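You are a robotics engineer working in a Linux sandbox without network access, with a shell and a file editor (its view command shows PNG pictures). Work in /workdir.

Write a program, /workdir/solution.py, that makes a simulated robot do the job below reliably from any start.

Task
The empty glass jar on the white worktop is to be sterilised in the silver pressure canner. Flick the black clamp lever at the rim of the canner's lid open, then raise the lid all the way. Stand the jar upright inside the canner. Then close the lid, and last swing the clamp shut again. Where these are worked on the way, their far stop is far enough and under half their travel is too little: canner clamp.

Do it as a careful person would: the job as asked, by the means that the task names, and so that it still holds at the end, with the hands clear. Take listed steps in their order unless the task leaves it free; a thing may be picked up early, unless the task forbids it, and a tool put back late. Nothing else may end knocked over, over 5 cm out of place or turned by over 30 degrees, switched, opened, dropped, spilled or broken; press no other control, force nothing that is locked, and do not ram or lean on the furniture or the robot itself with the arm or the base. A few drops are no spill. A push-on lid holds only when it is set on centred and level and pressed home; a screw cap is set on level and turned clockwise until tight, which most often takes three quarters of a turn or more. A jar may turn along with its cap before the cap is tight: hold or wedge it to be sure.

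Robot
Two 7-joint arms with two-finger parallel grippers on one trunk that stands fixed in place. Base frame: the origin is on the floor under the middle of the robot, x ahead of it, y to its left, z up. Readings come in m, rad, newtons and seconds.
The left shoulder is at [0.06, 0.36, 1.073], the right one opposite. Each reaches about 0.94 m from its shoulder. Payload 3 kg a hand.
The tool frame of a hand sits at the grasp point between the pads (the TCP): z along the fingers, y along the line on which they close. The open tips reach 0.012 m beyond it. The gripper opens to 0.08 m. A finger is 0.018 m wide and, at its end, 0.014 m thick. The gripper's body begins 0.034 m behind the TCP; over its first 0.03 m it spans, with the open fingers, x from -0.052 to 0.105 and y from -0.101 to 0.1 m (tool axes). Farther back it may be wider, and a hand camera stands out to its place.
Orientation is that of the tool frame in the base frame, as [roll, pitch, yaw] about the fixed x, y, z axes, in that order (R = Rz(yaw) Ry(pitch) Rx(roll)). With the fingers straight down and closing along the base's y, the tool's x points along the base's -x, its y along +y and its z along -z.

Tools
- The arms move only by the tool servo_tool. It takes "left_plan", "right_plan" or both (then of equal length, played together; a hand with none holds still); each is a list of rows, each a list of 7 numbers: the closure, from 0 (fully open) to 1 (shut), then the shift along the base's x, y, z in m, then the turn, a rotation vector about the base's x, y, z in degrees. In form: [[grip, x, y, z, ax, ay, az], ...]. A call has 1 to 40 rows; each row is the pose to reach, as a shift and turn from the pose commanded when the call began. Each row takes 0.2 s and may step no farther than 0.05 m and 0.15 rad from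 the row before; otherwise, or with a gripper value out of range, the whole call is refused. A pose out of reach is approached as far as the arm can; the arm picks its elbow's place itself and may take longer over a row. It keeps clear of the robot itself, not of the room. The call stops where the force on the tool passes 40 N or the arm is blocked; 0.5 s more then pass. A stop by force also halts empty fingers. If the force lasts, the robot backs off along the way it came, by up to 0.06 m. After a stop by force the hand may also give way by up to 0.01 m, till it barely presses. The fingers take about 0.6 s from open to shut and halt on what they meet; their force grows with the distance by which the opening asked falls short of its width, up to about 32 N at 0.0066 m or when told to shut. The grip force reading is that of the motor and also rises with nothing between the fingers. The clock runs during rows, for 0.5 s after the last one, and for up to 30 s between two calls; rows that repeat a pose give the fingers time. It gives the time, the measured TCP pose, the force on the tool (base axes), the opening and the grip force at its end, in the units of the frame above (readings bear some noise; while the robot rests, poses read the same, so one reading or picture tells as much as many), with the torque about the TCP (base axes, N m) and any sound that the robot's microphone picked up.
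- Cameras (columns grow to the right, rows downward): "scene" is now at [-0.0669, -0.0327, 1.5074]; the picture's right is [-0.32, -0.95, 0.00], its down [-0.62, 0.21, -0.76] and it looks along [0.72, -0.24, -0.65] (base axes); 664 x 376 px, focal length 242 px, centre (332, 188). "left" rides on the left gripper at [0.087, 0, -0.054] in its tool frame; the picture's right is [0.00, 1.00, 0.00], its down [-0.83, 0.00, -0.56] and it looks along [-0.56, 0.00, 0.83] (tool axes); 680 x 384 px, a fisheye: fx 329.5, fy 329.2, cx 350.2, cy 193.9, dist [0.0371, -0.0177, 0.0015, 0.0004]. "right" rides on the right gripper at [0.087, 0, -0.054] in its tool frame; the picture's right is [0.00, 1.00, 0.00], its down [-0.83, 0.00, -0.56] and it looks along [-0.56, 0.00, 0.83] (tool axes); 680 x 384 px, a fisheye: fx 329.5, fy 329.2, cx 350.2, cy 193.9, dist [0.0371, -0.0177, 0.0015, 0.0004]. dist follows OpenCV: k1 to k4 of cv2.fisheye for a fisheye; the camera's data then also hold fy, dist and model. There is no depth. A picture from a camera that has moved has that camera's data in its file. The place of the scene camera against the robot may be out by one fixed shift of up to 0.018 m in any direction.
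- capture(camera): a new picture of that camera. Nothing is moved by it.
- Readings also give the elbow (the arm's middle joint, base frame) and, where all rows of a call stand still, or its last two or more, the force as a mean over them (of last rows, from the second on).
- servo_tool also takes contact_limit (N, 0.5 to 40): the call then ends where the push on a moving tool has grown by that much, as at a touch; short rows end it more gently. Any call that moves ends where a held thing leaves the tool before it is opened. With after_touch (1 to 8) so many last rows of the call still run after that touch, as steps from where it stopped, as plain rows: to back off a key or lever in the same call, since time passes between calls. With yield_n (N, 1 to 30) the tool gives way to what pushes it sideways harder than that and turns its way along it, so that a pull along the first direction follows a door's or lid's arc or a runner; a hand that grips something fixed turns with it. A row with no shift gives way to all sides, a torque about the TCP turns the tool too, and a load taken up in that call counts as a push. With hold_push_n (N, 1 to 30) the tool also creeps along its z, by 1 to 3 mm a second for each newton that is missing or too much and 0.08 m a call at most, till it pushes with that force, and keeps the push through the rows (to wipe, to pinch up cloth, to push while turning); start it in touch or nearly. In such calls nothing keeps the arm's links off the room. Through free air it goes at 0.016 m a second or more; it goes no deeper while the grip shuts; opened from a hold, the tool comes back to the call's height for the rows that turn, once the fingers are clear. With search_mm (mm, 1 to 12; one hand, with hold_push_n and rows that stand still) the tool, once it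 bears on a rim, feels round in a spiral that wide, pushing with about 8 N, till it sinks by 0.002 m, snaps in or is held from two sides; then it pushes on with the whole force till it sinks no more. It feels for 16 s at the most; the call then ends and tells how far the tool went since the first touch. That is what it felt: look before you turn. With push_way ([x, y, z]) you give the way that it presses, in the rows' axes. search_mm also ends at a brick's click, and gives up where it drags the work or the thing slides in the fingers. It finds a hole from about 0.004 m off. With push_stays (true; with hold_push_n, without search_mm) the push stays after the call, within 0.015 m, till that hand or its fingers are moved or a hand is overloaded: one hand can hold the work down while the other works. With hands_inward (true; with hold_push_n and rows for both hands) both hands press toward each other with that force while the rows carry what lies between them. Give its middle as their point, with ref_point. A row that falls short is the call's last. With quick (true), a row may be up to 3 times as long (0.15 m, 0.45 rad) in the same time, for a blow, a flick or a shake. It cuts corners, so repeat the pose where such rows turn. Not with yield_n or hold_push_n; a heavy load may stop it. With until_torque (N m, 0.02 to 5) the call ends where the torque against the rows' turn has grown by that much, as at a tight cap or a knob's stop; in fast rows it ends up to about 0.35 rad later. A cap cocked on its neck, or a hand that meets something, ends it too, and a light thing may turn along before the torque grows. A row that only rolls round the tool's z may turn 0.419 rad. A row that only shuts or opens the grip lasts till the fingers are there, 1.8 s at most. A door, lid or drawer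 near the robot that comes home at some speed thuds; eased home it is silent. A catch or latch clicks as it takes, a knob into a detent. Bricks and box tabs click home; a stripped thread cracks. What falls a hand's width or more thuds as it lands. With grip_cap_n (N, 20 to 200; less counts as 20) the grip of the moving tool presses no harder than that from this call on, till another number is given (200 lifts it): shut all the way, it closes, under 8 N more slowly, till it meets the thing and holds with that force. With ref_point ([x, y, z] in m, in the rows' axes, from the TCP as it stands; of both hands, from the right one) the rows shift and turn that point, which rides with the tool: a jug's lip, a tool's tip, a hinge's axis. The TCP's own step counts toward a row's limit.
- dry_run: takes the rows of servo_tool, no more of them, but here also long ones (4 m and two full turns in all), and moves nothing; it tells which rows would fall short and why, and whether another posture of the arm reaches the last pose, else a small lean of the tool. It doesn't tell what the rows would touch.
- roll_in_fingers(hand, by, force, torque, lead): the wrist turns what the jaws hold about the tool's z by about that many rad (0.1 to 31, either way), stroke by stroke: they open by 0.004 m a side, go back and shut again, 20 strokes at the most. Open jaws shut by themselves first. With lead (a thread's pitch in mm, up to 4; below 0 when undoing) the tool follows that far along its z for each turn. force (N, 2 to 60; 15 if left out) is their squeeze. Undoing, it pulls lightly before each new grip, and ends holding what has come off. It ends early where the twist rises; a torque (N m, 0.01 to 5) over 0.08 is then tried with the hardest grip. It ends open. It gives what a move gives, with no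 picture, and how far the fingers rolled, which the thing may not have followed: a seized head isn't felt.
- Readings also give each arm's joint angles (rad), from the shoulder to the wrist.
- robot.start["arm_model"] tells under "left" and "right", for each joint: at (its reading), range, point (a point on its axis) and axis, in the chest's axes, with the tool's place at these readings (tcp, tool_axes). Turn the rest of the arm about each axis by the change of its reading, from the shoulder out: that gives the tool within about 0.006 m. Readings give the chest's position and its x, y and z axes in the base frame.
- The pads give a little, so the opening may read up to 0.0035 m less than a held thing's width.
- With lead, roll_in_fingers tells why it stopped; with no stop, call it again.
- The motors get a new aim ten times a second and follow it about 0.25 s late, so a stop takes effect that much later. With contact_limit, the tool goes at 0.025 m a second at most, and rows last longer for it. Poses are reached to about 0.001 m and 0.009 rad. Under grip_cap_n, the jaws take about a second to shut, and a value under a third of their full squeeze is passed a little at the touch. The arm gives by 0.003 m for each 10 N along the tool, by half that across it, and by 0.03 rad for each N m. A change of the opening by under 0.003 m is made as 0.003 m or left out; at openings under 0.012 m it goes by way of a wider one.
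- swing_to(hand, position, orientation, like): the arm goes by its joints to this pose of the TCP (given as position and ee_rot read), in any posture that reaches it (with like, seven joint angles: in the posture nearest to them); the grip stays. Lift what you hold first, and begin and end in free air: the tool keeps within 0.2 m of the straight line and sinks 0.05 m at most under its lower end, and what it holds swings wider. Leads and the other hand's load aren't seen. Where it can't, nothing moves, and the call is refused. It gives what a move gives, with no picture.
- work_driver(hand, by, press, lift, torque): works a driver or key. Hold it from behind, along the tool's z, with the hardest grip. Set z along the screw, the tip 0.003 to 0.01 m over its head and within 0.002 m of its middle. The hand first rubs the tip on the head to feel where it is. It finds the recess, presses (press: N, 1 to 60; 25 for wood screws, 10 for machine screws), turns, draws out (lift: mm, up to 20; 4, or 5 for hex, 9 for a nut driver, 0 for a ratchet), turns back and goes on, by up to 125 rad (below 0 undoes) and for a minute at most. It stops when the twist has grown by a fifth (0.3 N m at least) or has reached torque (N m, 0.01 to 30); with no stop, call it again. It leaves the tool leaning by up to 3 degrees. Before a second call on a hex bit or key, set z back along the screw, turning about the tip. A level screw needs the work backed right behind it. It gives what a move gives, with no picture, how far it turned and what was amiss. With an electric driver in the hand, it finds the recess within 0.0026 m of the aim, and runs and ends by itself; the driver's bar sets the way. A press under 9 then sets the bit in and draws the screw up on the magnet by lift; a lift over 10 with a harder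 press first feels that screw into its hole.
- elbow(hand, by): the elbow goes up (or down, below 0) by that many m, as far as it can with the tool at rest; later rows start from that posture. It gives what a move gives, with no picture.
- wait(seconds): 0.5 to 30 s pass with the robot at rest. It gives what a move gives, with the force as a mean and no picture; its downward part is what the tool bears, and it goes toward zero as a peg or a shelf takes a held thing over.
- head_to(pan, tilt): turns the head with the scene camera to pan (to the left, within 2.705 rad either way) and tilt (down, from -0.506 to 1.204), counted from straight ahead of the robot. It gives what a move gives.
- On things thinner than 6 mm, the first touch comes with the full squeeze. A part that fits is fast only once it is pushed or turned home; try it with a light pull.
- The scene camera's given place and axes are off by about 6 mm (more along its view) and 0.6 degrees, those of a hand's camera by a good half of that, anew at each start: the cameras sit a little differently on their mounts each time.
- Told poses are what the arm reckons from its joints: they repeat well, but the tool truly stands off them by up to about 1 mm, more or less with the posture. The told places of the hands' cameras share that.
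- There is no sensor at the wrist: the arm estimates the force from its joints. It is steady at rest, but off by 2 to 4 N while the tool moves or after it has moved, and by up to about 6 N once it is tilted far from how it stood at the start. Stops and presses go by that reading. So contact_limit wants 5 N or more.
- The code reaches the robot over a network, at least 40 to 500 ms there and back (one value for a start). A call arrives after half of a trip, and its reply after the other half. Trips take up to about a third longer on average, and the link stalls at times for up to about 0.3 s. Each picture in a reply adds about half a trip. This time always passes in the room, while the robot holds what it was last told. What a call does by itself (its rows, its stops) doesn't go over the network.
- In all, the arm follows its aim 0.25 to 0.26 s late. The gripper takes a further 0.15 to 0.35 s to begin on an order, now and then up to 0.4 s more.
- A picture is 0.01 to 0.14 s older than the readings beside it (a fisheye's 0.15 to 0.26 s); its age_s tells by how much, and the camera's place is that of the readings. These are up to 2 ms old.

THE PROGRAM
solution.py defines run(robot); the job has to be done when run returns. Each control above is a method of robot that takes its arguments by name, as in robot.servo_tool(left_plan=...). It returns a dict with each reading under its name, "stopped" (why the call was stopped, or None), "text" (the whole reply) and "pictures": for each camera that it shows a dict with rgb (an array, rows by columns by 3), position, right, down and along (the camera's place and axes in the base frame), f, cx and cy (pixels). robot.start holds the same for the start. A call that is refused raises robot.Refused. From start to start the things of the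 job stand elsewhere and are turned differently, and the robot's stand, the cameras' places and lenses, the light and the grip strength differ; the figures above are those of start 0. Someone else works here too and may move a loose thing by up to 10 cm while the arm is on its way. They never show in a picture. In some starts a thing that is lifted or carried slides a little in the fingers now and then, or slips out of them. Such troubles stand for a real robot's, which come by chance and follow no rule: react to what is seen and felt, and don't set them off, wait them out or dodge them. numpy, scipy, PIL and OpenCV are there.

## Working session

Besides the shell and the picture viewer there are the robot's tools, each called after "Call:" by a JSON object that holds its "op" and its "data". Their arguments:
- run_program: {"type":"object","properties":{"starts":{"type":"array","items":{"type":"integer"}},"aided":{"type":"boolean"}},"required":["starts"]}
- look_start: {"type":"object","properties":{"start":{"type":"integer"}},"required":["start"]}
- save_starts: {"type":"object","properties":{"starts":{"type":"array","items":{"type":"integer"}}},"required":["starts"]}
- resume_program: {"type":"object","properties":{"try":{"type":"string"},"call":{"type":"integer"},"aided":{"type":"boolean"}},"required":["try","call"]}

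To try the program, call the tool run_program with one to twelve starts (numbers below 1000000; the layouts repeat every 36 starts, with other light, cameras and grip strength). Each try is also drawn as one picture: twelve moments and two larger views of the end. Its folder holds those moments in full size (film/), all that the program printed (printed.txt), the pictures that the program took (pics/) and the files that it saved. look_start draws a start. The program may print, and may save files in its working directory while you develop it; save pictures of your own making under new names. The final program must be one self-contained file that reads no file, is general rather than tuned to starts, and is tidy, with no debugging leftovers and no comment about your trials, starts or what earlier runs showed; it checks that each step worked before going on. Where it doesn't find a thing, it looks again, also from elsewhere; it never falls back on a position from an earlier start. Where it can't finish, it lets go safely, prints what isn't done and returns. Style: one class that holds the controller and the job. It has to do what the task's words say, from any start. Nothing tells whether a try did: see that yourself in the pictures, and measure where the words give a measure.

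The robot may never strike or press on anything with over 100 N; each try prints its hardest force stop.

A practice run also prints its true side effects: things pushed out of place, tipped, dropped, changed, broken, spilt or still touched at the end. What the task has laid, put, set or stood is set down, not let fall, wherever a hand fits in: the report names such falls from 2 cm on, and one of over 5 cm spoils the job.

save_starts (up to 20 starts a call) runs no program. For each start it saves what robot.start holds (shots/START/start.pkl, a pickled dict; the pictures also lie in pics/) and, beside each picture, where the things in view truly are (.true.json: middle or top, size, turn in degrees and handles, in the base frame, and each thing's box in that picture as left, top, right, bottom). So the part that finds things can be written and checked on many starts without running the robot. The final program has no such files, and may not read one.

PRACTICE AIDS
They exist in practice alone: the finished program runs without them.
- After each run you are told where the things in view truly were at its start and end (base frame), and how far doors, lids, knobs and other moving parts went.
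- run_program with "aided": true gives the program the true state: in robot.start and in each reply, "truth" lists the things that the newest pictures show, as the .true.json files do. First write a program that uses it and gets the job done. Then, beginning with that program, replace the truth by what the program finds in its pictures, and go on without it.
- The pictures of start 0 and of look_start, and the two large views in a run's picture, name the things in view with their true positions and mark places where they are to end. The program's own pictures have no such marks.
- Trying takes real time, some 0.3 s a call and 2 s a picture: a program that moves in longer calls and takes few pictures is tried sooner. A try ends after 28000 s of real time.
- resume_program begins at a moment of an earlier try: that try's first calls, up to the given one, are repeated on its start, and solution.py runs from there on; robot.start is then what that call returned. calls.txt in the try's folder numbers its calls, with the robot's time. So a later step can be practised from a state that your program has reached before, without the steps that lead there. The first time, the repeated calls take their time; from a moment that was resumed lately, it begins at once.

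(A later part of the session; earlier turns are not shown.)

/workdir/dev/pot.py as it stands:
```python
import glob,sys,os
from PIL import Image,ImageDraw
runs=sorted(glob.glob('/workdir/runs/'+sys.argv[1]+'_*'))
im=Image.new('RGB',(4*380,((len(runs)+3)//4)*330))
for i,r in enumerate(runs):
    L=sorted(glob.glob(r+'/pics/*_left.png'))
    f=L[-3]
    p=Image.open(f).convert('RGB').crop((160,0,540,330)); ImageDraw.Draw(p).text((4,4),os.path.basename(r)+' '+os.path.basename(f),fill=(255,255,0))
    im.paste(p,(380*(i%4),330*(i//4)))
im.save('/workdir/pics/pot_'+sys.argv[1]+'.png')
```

Call:
{"op": "run_program", "data": {"starts": [1024,1025,1026,1027,1028,1029,1030,1031,1032,1033,1034,1035], "aided": false}}

```text
start 1024: the program ran to its end; ended at 254 s after 106 calls; force stops 0; side effects: none; picture: runs/034_start1024/film.png
truly, at the start (base frame, m): canner clamp middle [0.508, 0.1, 1.094], turned to 0.0 degrees (shut 0.0, open 90.0); canner lid middle [0.635, 0.1, 1.08], turned to -0.0 degrees (shut 0.0, open 100.0); cream jar middle [0.606, -0.161, 0.959], turned 14.0 degrees; canner vent middle [0.63, 0.04, 1.1], turned to -0.0 degrees (shut 0.0, open 50.0); nutmeg tin middle [0.856, -0.038, 1.391], turned -98.0 degrees; cloves tin middle [0.856, 0.032, 1.391], turned -102.0 degrees; baking dresser right door middle [0.789, -0.304, 1.631], turned to 0.0 degrees (shut 0.0, open 105.0)
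truly, at the end (base frame, m): canner clamp middle [0.511, 0.09, 1.094], turned to 0.0 degrees (shut 0.0, open 90.0); canner lid middle [0.637, 0.097, 1.08], turned to -0.0 degrees (shut 0.0, open 100.0)
truly, parts that move: canner clamp turns from 0 (shut) to 90 (open) degrees: 0 at the start, 0 to 90 on the way, 0 at the end; canner lid turns from 0 (shut) to 100 (open) degrees: -0 at the start, -0 to 100 on the way, -0 at the end; canner vent turns from 0 (shut) to 50 (open) degrees: -0 at the start, -0 to -0 on the way, 0 at the end; baking dresser right door turns from 0 (shut) to 105 (open) degrees: 0 at the start, 0 to 0 on the way, 0 at the end; baking left drawer slides from 0 (shut) to 345 (open) mm: 0 at the start, 0 to 0 on the way, 0 at the end; kitchen scale tare button slides from 0 (shut) to 2 (open) mm: -0 at the start, -0 to -0 on the way, -0 at the end; baking right drawer slides from 0 (shut) to 345 (open) mm: 0 at the start, 0 to 0 on the way, 0 at the end; baking dresser left door turns from 0 (shut) to 105 (open) degrees: 0 at the start, 0 to 0 on the way, 0 at the end
Could not stand the jar in the canner yet: the jar is no longer where it was seen
Done: the jar stands in the clamped canner

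start 1025: the program ran to its end; ended at 276 s after 113 calls; force stops 0; side effects: none; picture: runs/034_start1025/film.png
truly, at the start (base frame, m): canner clamp middle [0.473, 0.196, 1.094], turned to 0.0 degrees (shut 0.0, open 90.0); canner lid middle [0.6, 0.196, 1.08], turned to -0.0 degrees (shut 0.0, open 100.0); cream jar middle [0.692, -0.071, 0.959], turned -149.0 degrees; canner vent middle [0.595, 0.136, 1.1], turned to -0.0 degrees (shut 0.0, open 50.0); cinnamon tin middle [0.859, 0.23, 1.391], turned -85.0 degrees
truly, at the end (base frame, m): canner clamp middle [0.473, 0.192, 1.094], turned to 0.0 degrees (shut 0.0, open 90.0); canner lid middle [0.6, 0.195, 1.08], turned to -0.0 degrees (shut 0.0, open 100.0)
truly, parts that move: canner clamp turns from 0 (shut) to 90 (open) degrees: 0 at the start, 0 to 90 on the way, 0 at the end; canner lid turns from 0 (shut) to 100 (open) degrees: -0 at the start, -0 to 100 on the way, -0 at the end; canner vent turns from 0 (shut) to 50 (open) degrees: -0 at the start, -0 to 0.1 on the way, 0 at the end; baking left drawer slides from 0 (shut) to 345 (open) mm: 0 at the start, 0 to 0 on the way, 0 at the end; kitchen scale tare button slides from 0 (shut) to 2 (open) mm: -0 at the start, -0 to -0 on the way, -0 at the end; baking dresser left door turns from 0 (shut) to 105 (open) degrees: 0 at the start, 0 to 0 on the way, 0 at the end; baking right drawer slides from 0 (shut) to 345 (open) mm: 0 at the start, 0 to 0 on the way, 0 at the end
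Could not stand the jar in the canner yet: the jar is no longer where it was seen
Done: the jar stands in the clamped canner

start 1026: the program ran to its end; ended at 235 s after 98 calls; force stops 0; side effects: none; picture: runs/034_start1026/film.png
truly, at the start (base frame, m): canner clamp middle [0.473, 0.056, 1.094], turned to 0.0 degrees (shut 0.0, open 90.0); canner lid middle [0.6, 0.056, 1.08], turned to -0.0 degrees (shut 0.0, open 100.0); cream jar middle [0.597, -0.178, 0.959], turned 5.0 degrees
truly, at the end (base frame, m): canner clamp middle [0.471, 0.06, 1.094], turned to 0.0 degrees (shut 0.0, open 90.0); canner lid middle [0.598, 0.058, 1.08], turned to -0.0 degrees (shut 0.0, open 100.0)
truly, parts that move: canner clamp turns from 0 (shut) to 90 (open) degrees: 0 at the start, 0 to 90 on the way, 0 at the end; canner lid turns from 0 (shut) to 100 (open) degrees: -0 at the start, -0 to 100 on the way, -0 at the end; canner vent turns from 0 (shut) to 50 (open) degrees: -0 at the start, -0 to -0 on the way, 0 at the end; baking right drawer slides from 0 (shut) to 345 (open) mm: 0 at the start, 0 to 0 on the way, 0 at the end; kitchen scale tare button slides from 0 (shut) to 2 (open) mm: -0 at the start, -0 to -0 on the way, -0 at the end; baking left drawer slides from 0 (shut) to 345 (open) mm: 0 at the start, 0 to 0 on the way, 0 at the end
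Done: the jar stands in the clamped canner

start 1027: the program ran to its end; ended at 226 s after 98 calls; force stops 0; side effects: none; picture: runs/034_start1027/film.png
truly, at the start (base frame, m): canner clamp middle [0.423, 0.271, 1.094], turned to 0.0 degrees (shut 0.0, open 90.0); canner lid middle [0.55, 0.271, 1.08], turned to -0.0 degrees (shut 0.0, open 100.0); cream jar middle [0.554, -0.17, 0.959], turned 14.0 degrees; canner vent middle [0.545, 0.211, 1.1], turned to -0.0 degrees (shut 0.0, open 50.0); baking dresser left door middle [0.739, 0.054, 1.631], turned to 0.0 degrees (shut 0.0, open 105.0); cinnamon tin middle [0.809, 0.18, 1.391], turned -85.0 degrees
truly, at the end (base frame, m): canner clamp middle [0.425, 0.264, 1.094], turned to 0.0 degrees (shut 0.0, open 90.0); canner lid middle [0.552, 0.269, 1.08], turned to -0.0 degrees (shut 0.0, open 100.0); canner vent middle [0.549, 0.209, 1.1], turned to 0.0 degrees (shut 0.0, open 50.0); kitchen scale tare button middle [0.464, -0.435, 0.919], slid to -0.0 (shut 0.0, open 0.002)
truly, parts that move: canner clamp turns from 0 (shut) to 90 (open) degrees: 0 at the start, 0 to 90 on the way, 0 at the end; canner lid turns from 0 (shut) to 100 (open) degrees: -0 at the start, -0 to 100 on the way, -0 at the end; canner vent turns from 0 (shut) to 50 (open) degrees: -0 at the start, -0 to -0 on the way, 0 at the end; baking dresser left door turns from 0 (shut) to 105 (open) degrees: 0 at the start, 0 to 0 on the way, 0 at the end; kitchen scale tare button slides from 0 (shut) to 2 (open) mm: -0 at the start, -0 to -0 on the way, -0 at the end; baking left drawer slides from 0 (shut) to 345 (open) mm: 0 at the start, 0 to 0 on the way, 0 at the end; baking right drawer slides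 from 0 (shut) to 345 (open) mm: 0 at the start, 0 to 0 on the way, 0 at the end; sifter crank turns from 0 (shut) to 360 (open) degrees: 0 at the start, 0 to 0 on the way, 0 at the end
Done: the jar stands in the clamped canner

start 1028: the program ran to its end; ended at 275 s after 109 calls; force stops 0; side effects: none; picture: runs/034_start1028/film.png
truly, at the start (base frame, m): canner clamp middle [0.423, 0.326, 1.094], turned to 0.0 degrees (shut 0.0, open 90.0); canner lid middle [0.55, 0.326, 1.08], turned to -0.0 degrees (shut 0.0, open 100.0); cream jar middle [0.5, -0.117, 0.959], turned 120.0 degrees; canner vent middle [0.545, 0.266, 1.1], turned to -0.0 degrees (shut 0.0, open 50.0); ginger tin middle [0.808, 0.156, 1.391], turned -76.0 degrees; baking dresser left door middle [0.739, 0.104, 1.631], turned to 0.0 degrees (shut 0.0, open 105.0)
truly, at the end (base frame, m): canner clamp middle [0.424, 0.32, 1.094], turned to 0.0 degrees (shut 0.0, open 90.0); canner lid middle [0.551, 0.324, 1.08], turned to -0.0 degrees (shut 0.0, open 100.0); canner vent middle [0.547, 0.264, 1.1], turned to 0.0 degrees (shut 0.0, open 50.0); kitchen scale tare button middle [0.464, -0.385, 0.919], slid to -0.0 (shut 0.0, open 0.002); pressure canner middle [0.547, 0.324, 0.985], turned -88.0 degrees
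truly, parts that move: canner clamp turns from 0 (shut) to 90 (open) degrees: 0 at the start, 0 to 90 on the way, 0 at the end; canner lid turns from 0 (shut) to 100 (open) degrees: -0 at the start, -0 to 100 on the way, -0 at the end; canner vent turns from 0 (shut) to 50 (open) degrees: -0 at the start, -0 to -0 on the way, 0 at the end; baking dresser left door turns from 0 (shut) to 105 (open) degrees: 0 at the start, 0 to 0 on the way, 0 at the end; kitchen scale tare button slides from 0 (shut) to 2 (open) mm: -0 at the start, -0 to -0 on the way, -0 at the end; baking left drawer slides from 0 (shut) to 345 (open) mm: 0 at the start, 0 to 0 on the way, 0 at the end; baking right drawer slides from 0 (shut) to 345 (open) mm: 0 at the start, 0 to 0 on the way, 0 at the end; sifter crank turns from 0 (shut) to 360 (open) degrees: 0 at the start, 0 to 0 on the way, 0 at the end
Could not stand the jar in the canner yet: the jar is no longer where it was seen
Done: the jar stands in the clamped canner

start 1029: the program ran to its end; ended at 272 s after 97 calls; force stops 0; side effects: none; picture: runs/034_start1029/film.png
truly, at the start (base frame, m): canner clamp middle [0.423, -0.013, 1.094], turned to 0.0 degrees (shut 0.0, open 90.0); canner lid middle [0.55, -0.013, 1.08], turned to -0.0 degrees (shut 0.0, open 100.0); cream jar middle [0.516, -0.237, 0.959], turned -112.0 degrees
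truly, at the end (base frame, m): canner clamp middle [0.424, -0.02, 1.094], turned to 0.0 degrees (shut 0.0, open 90.0); canner lid middle [0.551, -0.015, 1.08], turned to -0.0 degrees (shut 0.0, open 100.0); kitchen scale tare button middle [0.464, -0.485, 0.919], slid to -0.0 (shut 0.0, open 0.002)
truly, parts that move: canner clamp turns from 0 (shut) to 90 (open) degrees: 0 at the start, 0 to 90 on the way, 0 at the end; canner lid turns from 0 (shut) to 100 (open) degrees: -0 at the start, -0 to 100 on the way, -0 at the end; kitchen scale tare button slides from 0 (shut) to 2 (open) mm: -0 at the start, -0 to -0 on the way, -0 at the end; canner vent turns from 0 (shut) to 50 (open) degrees: -0 at the start, -0 to -0 on the way, 0 at the end; baking right drawer slides from 0 (shut) to 345 (open) mm: 0 at the start, 0 to 0 on the way, 0 at the end; baking left drawer slides from 0 (shut) to 345 (open) mm: 0 at the start, 0 to 0 on the way, 0 at the end
Done: the jar stands in the clamped canner

start 1030: the program ran to its end; ended at 246 s after 98 calls; force stops 0; side effects: none; picture: runs/034_start1030/film.png
truly, at the start (base frame, m): canner clamp middle [0.423, -0.053, 1.094], turned to 0.0 degrees (shut 0.0, open 90.0); canner lid middle [0.55, -0.053, 1.08], turned to -0.0 degrees (shut 0.0, open 100.0); cream jar middle [0.526, -0.266, 0.959], turned 96.0 degrees; paprika tin middle [0.807, -0.238, 1.391], turned -76.0 degrees; allspice tin middle [0.809, -0.163, 1.391], turned -81.0 degrees; baking dresser right door middle [0.739, -0.354, 1.631], turned to 0.0 degrees (shut 0.0, open 105.0); canner vent middle [0.545, -0.113, 1.1], turned to -0.0 degrees (shut 0.0, open 50.0); ginger tin middle [0.808, 0.056, 1.391],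 turned -76.0 degrees; nutmeg tin middle [0.806, -0.087, 1.391], turned -98.0 degrees; cloves tin middle [0.806, -0.018, 1.391], turned -102.0 degrees; baking dresser left door middle [0.739, 0.004, 1.631], turned to 0.0 degrees (shut 0.0, open 105.0); pressure canner middle [0.546, -0.053, 0.985], turned -90.0 degrees
truly, at the end (base frame, m): canner clamp middle [0.423, -0.056, 1.094], turned to 0.0 degrees (shut 0.0, open 90.0); canner lid middle [0.551, -0.054, 1.08], turned to -0.0 degrees (shut 0.0, open 100.0); kitchen scale tare button middle [0.464, -0.485, 0.919], slid to -0.0 (shut 0.0, open 0.002); canner vent middle [0.546, -0.114, 1.1], turned to 0.0 degrees (shut 0.0, open 50.0)
truly, parts that move: canner clamp turns from 0 (shut) to 90 (open) degrees: 0 at the start, 0 to 90 on the way, 0 at the end; canner lid turns from 0 (shut) to 100 (open) degrees: -0 at the start, -0 to 100 on the way, -0 at the end; baking dresser right door turns from 0 (shut) to 105 (open) degrees: 0 at the start, 0 to 0 on the way, 0 at the end; canner vent turns from 0 (shut) to 50 (open) degrees: -0 at the start, -0 to 0.1 on the way, 0 at the end; baking dresser left door turns from 0 (shut) to 105 (open) degrees: 0 at the start, 0 to 0 on the way, 0 at the end; kitchen scale tare button slides from 0 (shut) to 2 (open) mm: -0 at the start, -0 to -0 on the way, -0 at the end; baking right drawer slides from 0 (shut) to 345 (open) mm: 0 at the start, 0 to 0 on the way, 0 at the end; baking left drawer slides from 0 (shut) to 345 (open) mm: 0 at the start, 0 to 0 on the way, 0 at the end
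Done: the jar stands in the clamped canner

start 1031: the program ran to its end; ended at 236 s after 98 calls; force stops 0; side effects: none; picture: runs/034_start1031/film.png
truly, at the start (base frame, m): canner clamp middle [0.473, 0.048, 1.094], turned to 0.0 degrees (shut 0.0, open 90.0); canner lid middle [0.6, 0.048, 1.08], turned to -0.0 degrees (shut 0.0, open 100.0); cream jar middle [0.585, -0.162, 0.959], turned -89.0 degrees; cinnamon tin middle [0.859, 0.23, 1.391], turned -85.0 degrees; ginger tin middle [0.858, 0.156, 1.391], turned -76.0 degrees; cloves tin middle [0.856, 0.082, 1.391], turned -102.0 degrees; canner vent middle [0.595, -0.012, 1.1], turned to -0.0 degrees (shut 0.0, open 50.0); baking dresser left door middle [0.789, 0.104, 1.631], turned to 0.0 degrees (shut 0.0, open 105.0); nutmeg tin middle [0.856, 0.012, 1.391], turned -98.0 degrees
truly, at the end (base frame, m): canner clamp middle [0.474, 0.043, 1.094], turned to 0.0 degrees (shut 0.0, open 90.0); canner lid middle [0.601, 0.047, 1.08], turned to -0.0 degrees (shut 0.0, open 100.0)
truly, parts that move: canner clamp turns from 0 (shut) to 90 (open) degrees: 0 at the start, 0 to 90 on the way, 0 at the end; canner lid turns from 0 (shut) to 100 (open) degrees: -0 at the start, -0 to 100 on the way, -0 at the end; canner vent turns from 0 (shut) to 50 (open) degrees: -0 at the start, -0 to -0 on the way, 0 at the end; baking dresser left door turns from 0 (shut) to 105 (open) degrees: 0 at the start, 0 to 0 on the way, 0 at the end; baking right drawer slides from 0 (shut) to 345 (open) mm: 0 at the start, 0 to 0 on the way, 0 at the end; kitchen scale tare button slides from 0 (shut) to 2 (open) mm: -0 at the start, -0 to -0 on the way, -0 at the end; baking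 left drawer slides from 0 (shut) to 345 (open) mm: 0 at the start, 0 to 0 on the way, 0 at the end
Done: the jar stands in the clamped canner

start 1032: the program ran to its end; ended at 239 s after 98 calls; force stops 0; side effects: none; picture: runs/034_start1032/film.png
truly, at the start (base frame, m): canner clamp middle [0.473, 0.134, 1.094], turned to 0.0 degrees (shut 0.0, open 90.0); canner lid middle [0.6, 0.134, 1.08], turned to -0.0 degrees (shut 0.0, open 100.0); cream jar middle [0.526, -0.126, 0.959], turned -126.0 degrees; canner vent middle [0.595, 0.074, 1.1], turned to -0.0 degrees (shut 0.0, open 50.0); nutmeg tin middle [0.856, -0.087, 1.391], turned -98.0 degrees; cloves tin middle [0.856, -0.018, 1.391], turned -102.0 degrees; baking dresser left door middle [0.789, 0.004, 1.631], turned to 0.0 degrees (shut 0.0, open 105.0)
truly, at the end (base frame, m): canner clamp middle [0.475, 0.129, 1.094], turned to 0.0 degrees (shut 0.0, open 90.0); canner lid middle [0.602, 0.133, 1.08], turned to -0.0 degrees (shut 0.0, open 100.0)
truly, parts that move: canner clamp turns from 0 (shut) to 90 (open) degrees: 0 at the start, 0 to 90 on the way, 0 at the end; canner lid turns from 0 (shut) to 100 (open) degrees: -0 at the start, -0 to 100 on the way, -0 at the end; canner vent turns from 0 (shut) to 50 (open) degrees: -0 at the start, -0 to -0 on the way, 0 at the end; baking dresser left door turns from 0 (shut) to 105 (open) degrees: 0 at the start, 0 to 0 on the way, 0 at the end; baking left drawer slides from 0 (shut) to 345 (open) mm: 0 at the start, 0 to 0 on the way, 0 at the end; kitchen scale tare button slides from 0 (shut) to 2 (open) mm: -0 at the start, -0 to -0 on the way, -0 at the end; baking right drawer slides from 0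 (shut) to 345 (open) mm: 0 at the start, 0 to 0 on the way, 0 at the end
Done: the jar stands in the clamped canner

start 1033: the program ran to its end; ended at 269 s after 121 calls; force stops 0; side effects: none; picture: runs/034_start1033/film.png
truly, at the start (base frame, m): canner clamp middle [0.523, 0.214, 1.094], turned to 0.0 degrees (shut 0.0, open 90.0); canner lid middle [0.65, 0.214, 1.08], turned to -0.0 degrees (shut 0.0, open 100.0); cream jar middle [0.757, -0.155, 0.959], turned -23.0 degrees; canner vent middle [0.645, 0.154, 1.1], turned to -0.0 degrees (shut 0.0, open 50.0)
truly, at the end (base frame, m): canner clamp middle [0.525, 0.211, 1.094], turned to 0.0 degrees (shut 0.0, open 90.0); canner lid middle [0.652, 0.213, 1.08], turned to -0.0 degrees (shut 0.0, open 100.0)
truly, parts that move: canner clamp turns from 0 (shut) to 90 (open) degrees: 0 at the start, 0 to 90 on the way, 0 at the end; canner lid turns from 0 (shut) to 100 (open) degrees: -0 at the start, -0 to 100 on the way, -0 at the end; canner vent turns from 0 (shut) to 50 (open) degrees: -0 at the start, -0 to -0 on the way, 0 at the end; baking left drawer slides from 0 (shut) to 345 (open) mm: 0 at the start, 0 to 0 on the way, 0 at the end; kitchen scale tare button slides from 0 (shut) to 2 (open) mm: -0 at the start, -0 to -0 on the way, -0 at the end; baking dresser left door turns from 0 (shut) to 105 (open) degrees: 0 at the start, 0 to 0 on the way, 0 at the end; baking right drawer slides from 0 (shut) to 345 (open) mm: 0 at the start, 0 to 0 on the way, 0 at the end
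Done: the jar stands in the clamped canner

start 1034: the program ran to its end; ended at 242 s after 97 calls; force stops 0; side effects: none; picture: runs/034_start1034/film.png
truly, at the start (base frame, m): canner clamp middle [0.473, 0.282, 1.094], turned to 0.0 degrees (shut 0.0, open 90.0); canner lid middle [0.6, 0.282, 1.08], turned to -0.0 degrees (shut 0.0, open 100.0); cream jar middle [0.6, -0.158, 0.959], turned 108.0 degrees; canner vent middle [0.595, 0.222, 1.1], turned to -0.0 degrees (shut 0.0, open 50.0)
truly, at the end (base frame, m): canner clamp middle [0.472, 0.283, 1.094], turned to 0.0 degrees (shut 0.0, open 90.0); canner lid middle [0.6, 0.282, 1.08], turned to -0.0 degrees (shut 0.0, open 100.0); canner vent middle [0.594, 0.222, 1.1], turned to 0.0 degrees (shut 0.0, open 50.0)
truly, parts that move: canner clamp turns from 0 (shut) to 90 (open) degrees: 0 at the start, 0 to 90 on the way, 0 at the end; canner lid turns from 0 (shut) to 100 (open) degrees: -0 at the start, -0 to 100 on the way, -0 at the end; canner vent turns from 0 (shut) to 50 (open) degrees: -0 at the start, -0 to 0.1 on the way, 0 at the end; baking left drawer slides from 0 (shut) to 345 (open) mm: 0 at the start, 0 to 0 on the way, 0 at the end; kitchen scale tare button slides from 0 (shut) to 2 (open) mm: -0 at the start, -0 to -0 on the way, -0 at the end; baking dresser left door turns from 0 (shut) to 105 (open) degrees: 0 at the start, 0 to 0 on the way, 0 at the end; sifter crank turns from 0 (shut) to 360 (open) degrees: 0 at the start, 0 to 0 on the way, 0 at the end; baking right drawer slides from 0 (shut) to 345 (open) mm: 0 at the start, 0 to 0 on the way, 0 at the end
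Done: the jar stands in the clamped canner

start 1035: the program ran to its end; ended at 237 s after 99 calls; force stops 0; side effects: none; picture: runs/034_start1035/film.png
truly, at the start (base frame, m): canner clamp middle [0.473, 0.11, 1.094], turned to 0.0 degrees (shut 0.0, open 90.0); canner lid middle [0.6, 0.11, 1.08], turned to -0.0 degrees (shut 0.0, open 100.0); cream jar middle [0.616, -0.156, 0.959], turned 77.0 degrees
truly, at the end (base frame, m): canner clamp middle [0.474, 0.11, 1.094], turned to 0.0 degrees (shut 0.0, open 90.0); canner lid middle [0.601, 0.11, 1.08], turned to -0.0 degrees (shut 0.0, open 100.0)
truly, parts that move: canner clamp turns from 0 (shut) to 90 (open) degrees: 0 at the start, 0 to 90 on the way, 0 at the end; canner lid turns from 0 (shut) to 100 (open) degrees: -0 at the start, -0 to 100 on the way, -0 at the end; canner vent turns from 0 (shut) to 50 (open) degrees: -0 at the start, -0 to 0.1 on the way, 0 at the end; kitchen scale tare button slides from 0 (shut) to 2 (open) mm: -0 at the start, -0 to -0 on the way, -0 at the end; baking left drawer slides from 0 (shut) to 345 (open) mm: 0 at the start, 0 to 0 on the way, 0 at the end; baking right drawer slides from 0 (shut) to 345 (open) mm: 0 at the start, 0 to 0 on the way, 0 at the end; baking dresser left door turns from 0 (shut) to 105 (open) degrees: 0 at the start, 0 to 0 on the way, 0 at the end
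Done: the jar stands in the clamped canner
```

```bash
cd /workdir/dev && python pot.py 034; cd ..; cmp solution.py runs/034_start1035/solution.py && echo "solution.py is the one tried"; echo slips $(cat runs/03[234]_*/printed.txt | grep -c "held thing left"); echo moved $(cat runs/03[234]_*/printed.txt | grep -c "no longer where"); cat runs/03[234]_*/printed.txt | sort | uniq -c
```

```text
solution.py is the one tried
slips 3
moved 5
      2 Could not stand the jar in the canner yet: stopped in row 3 (right hand): the held thing left the tool; the commanded pose is now the measured one
      1 Could not stand the jar in the canner yet: stopped in row 6 (left hand): the held thing left the tool; the commanded pose is now the measured one
      5 Could not stand the jar in the canner yet: the jar is no longer where it was seen
     36 Done: the jar stands in the clamped canner
```

View /workdir/pics/pot_034.png

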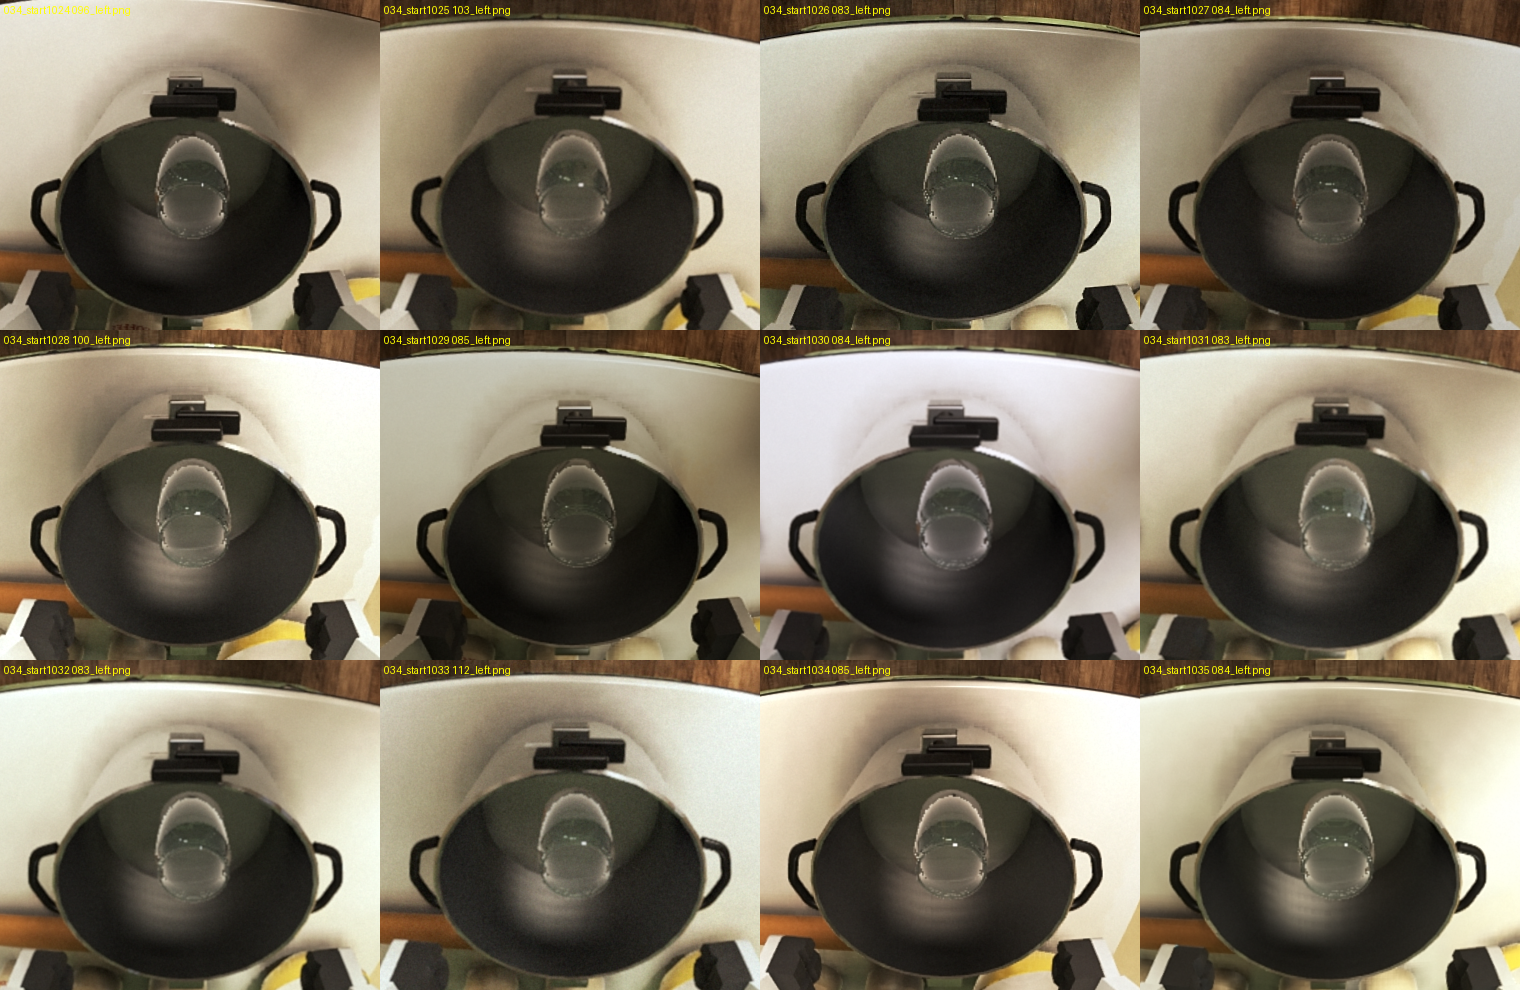

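View /workdir/runs/034_start1033/film.png

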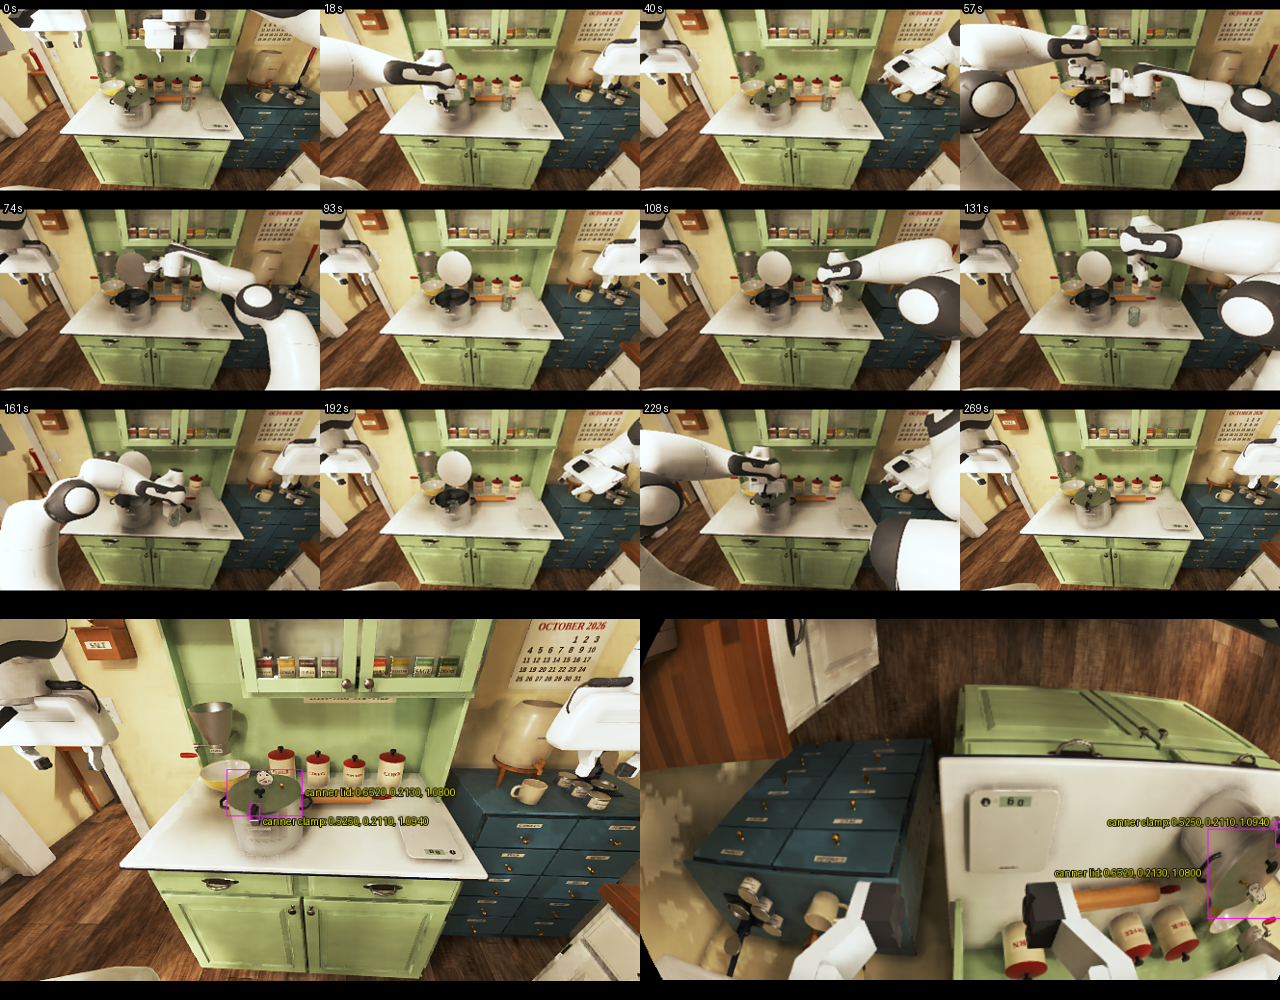

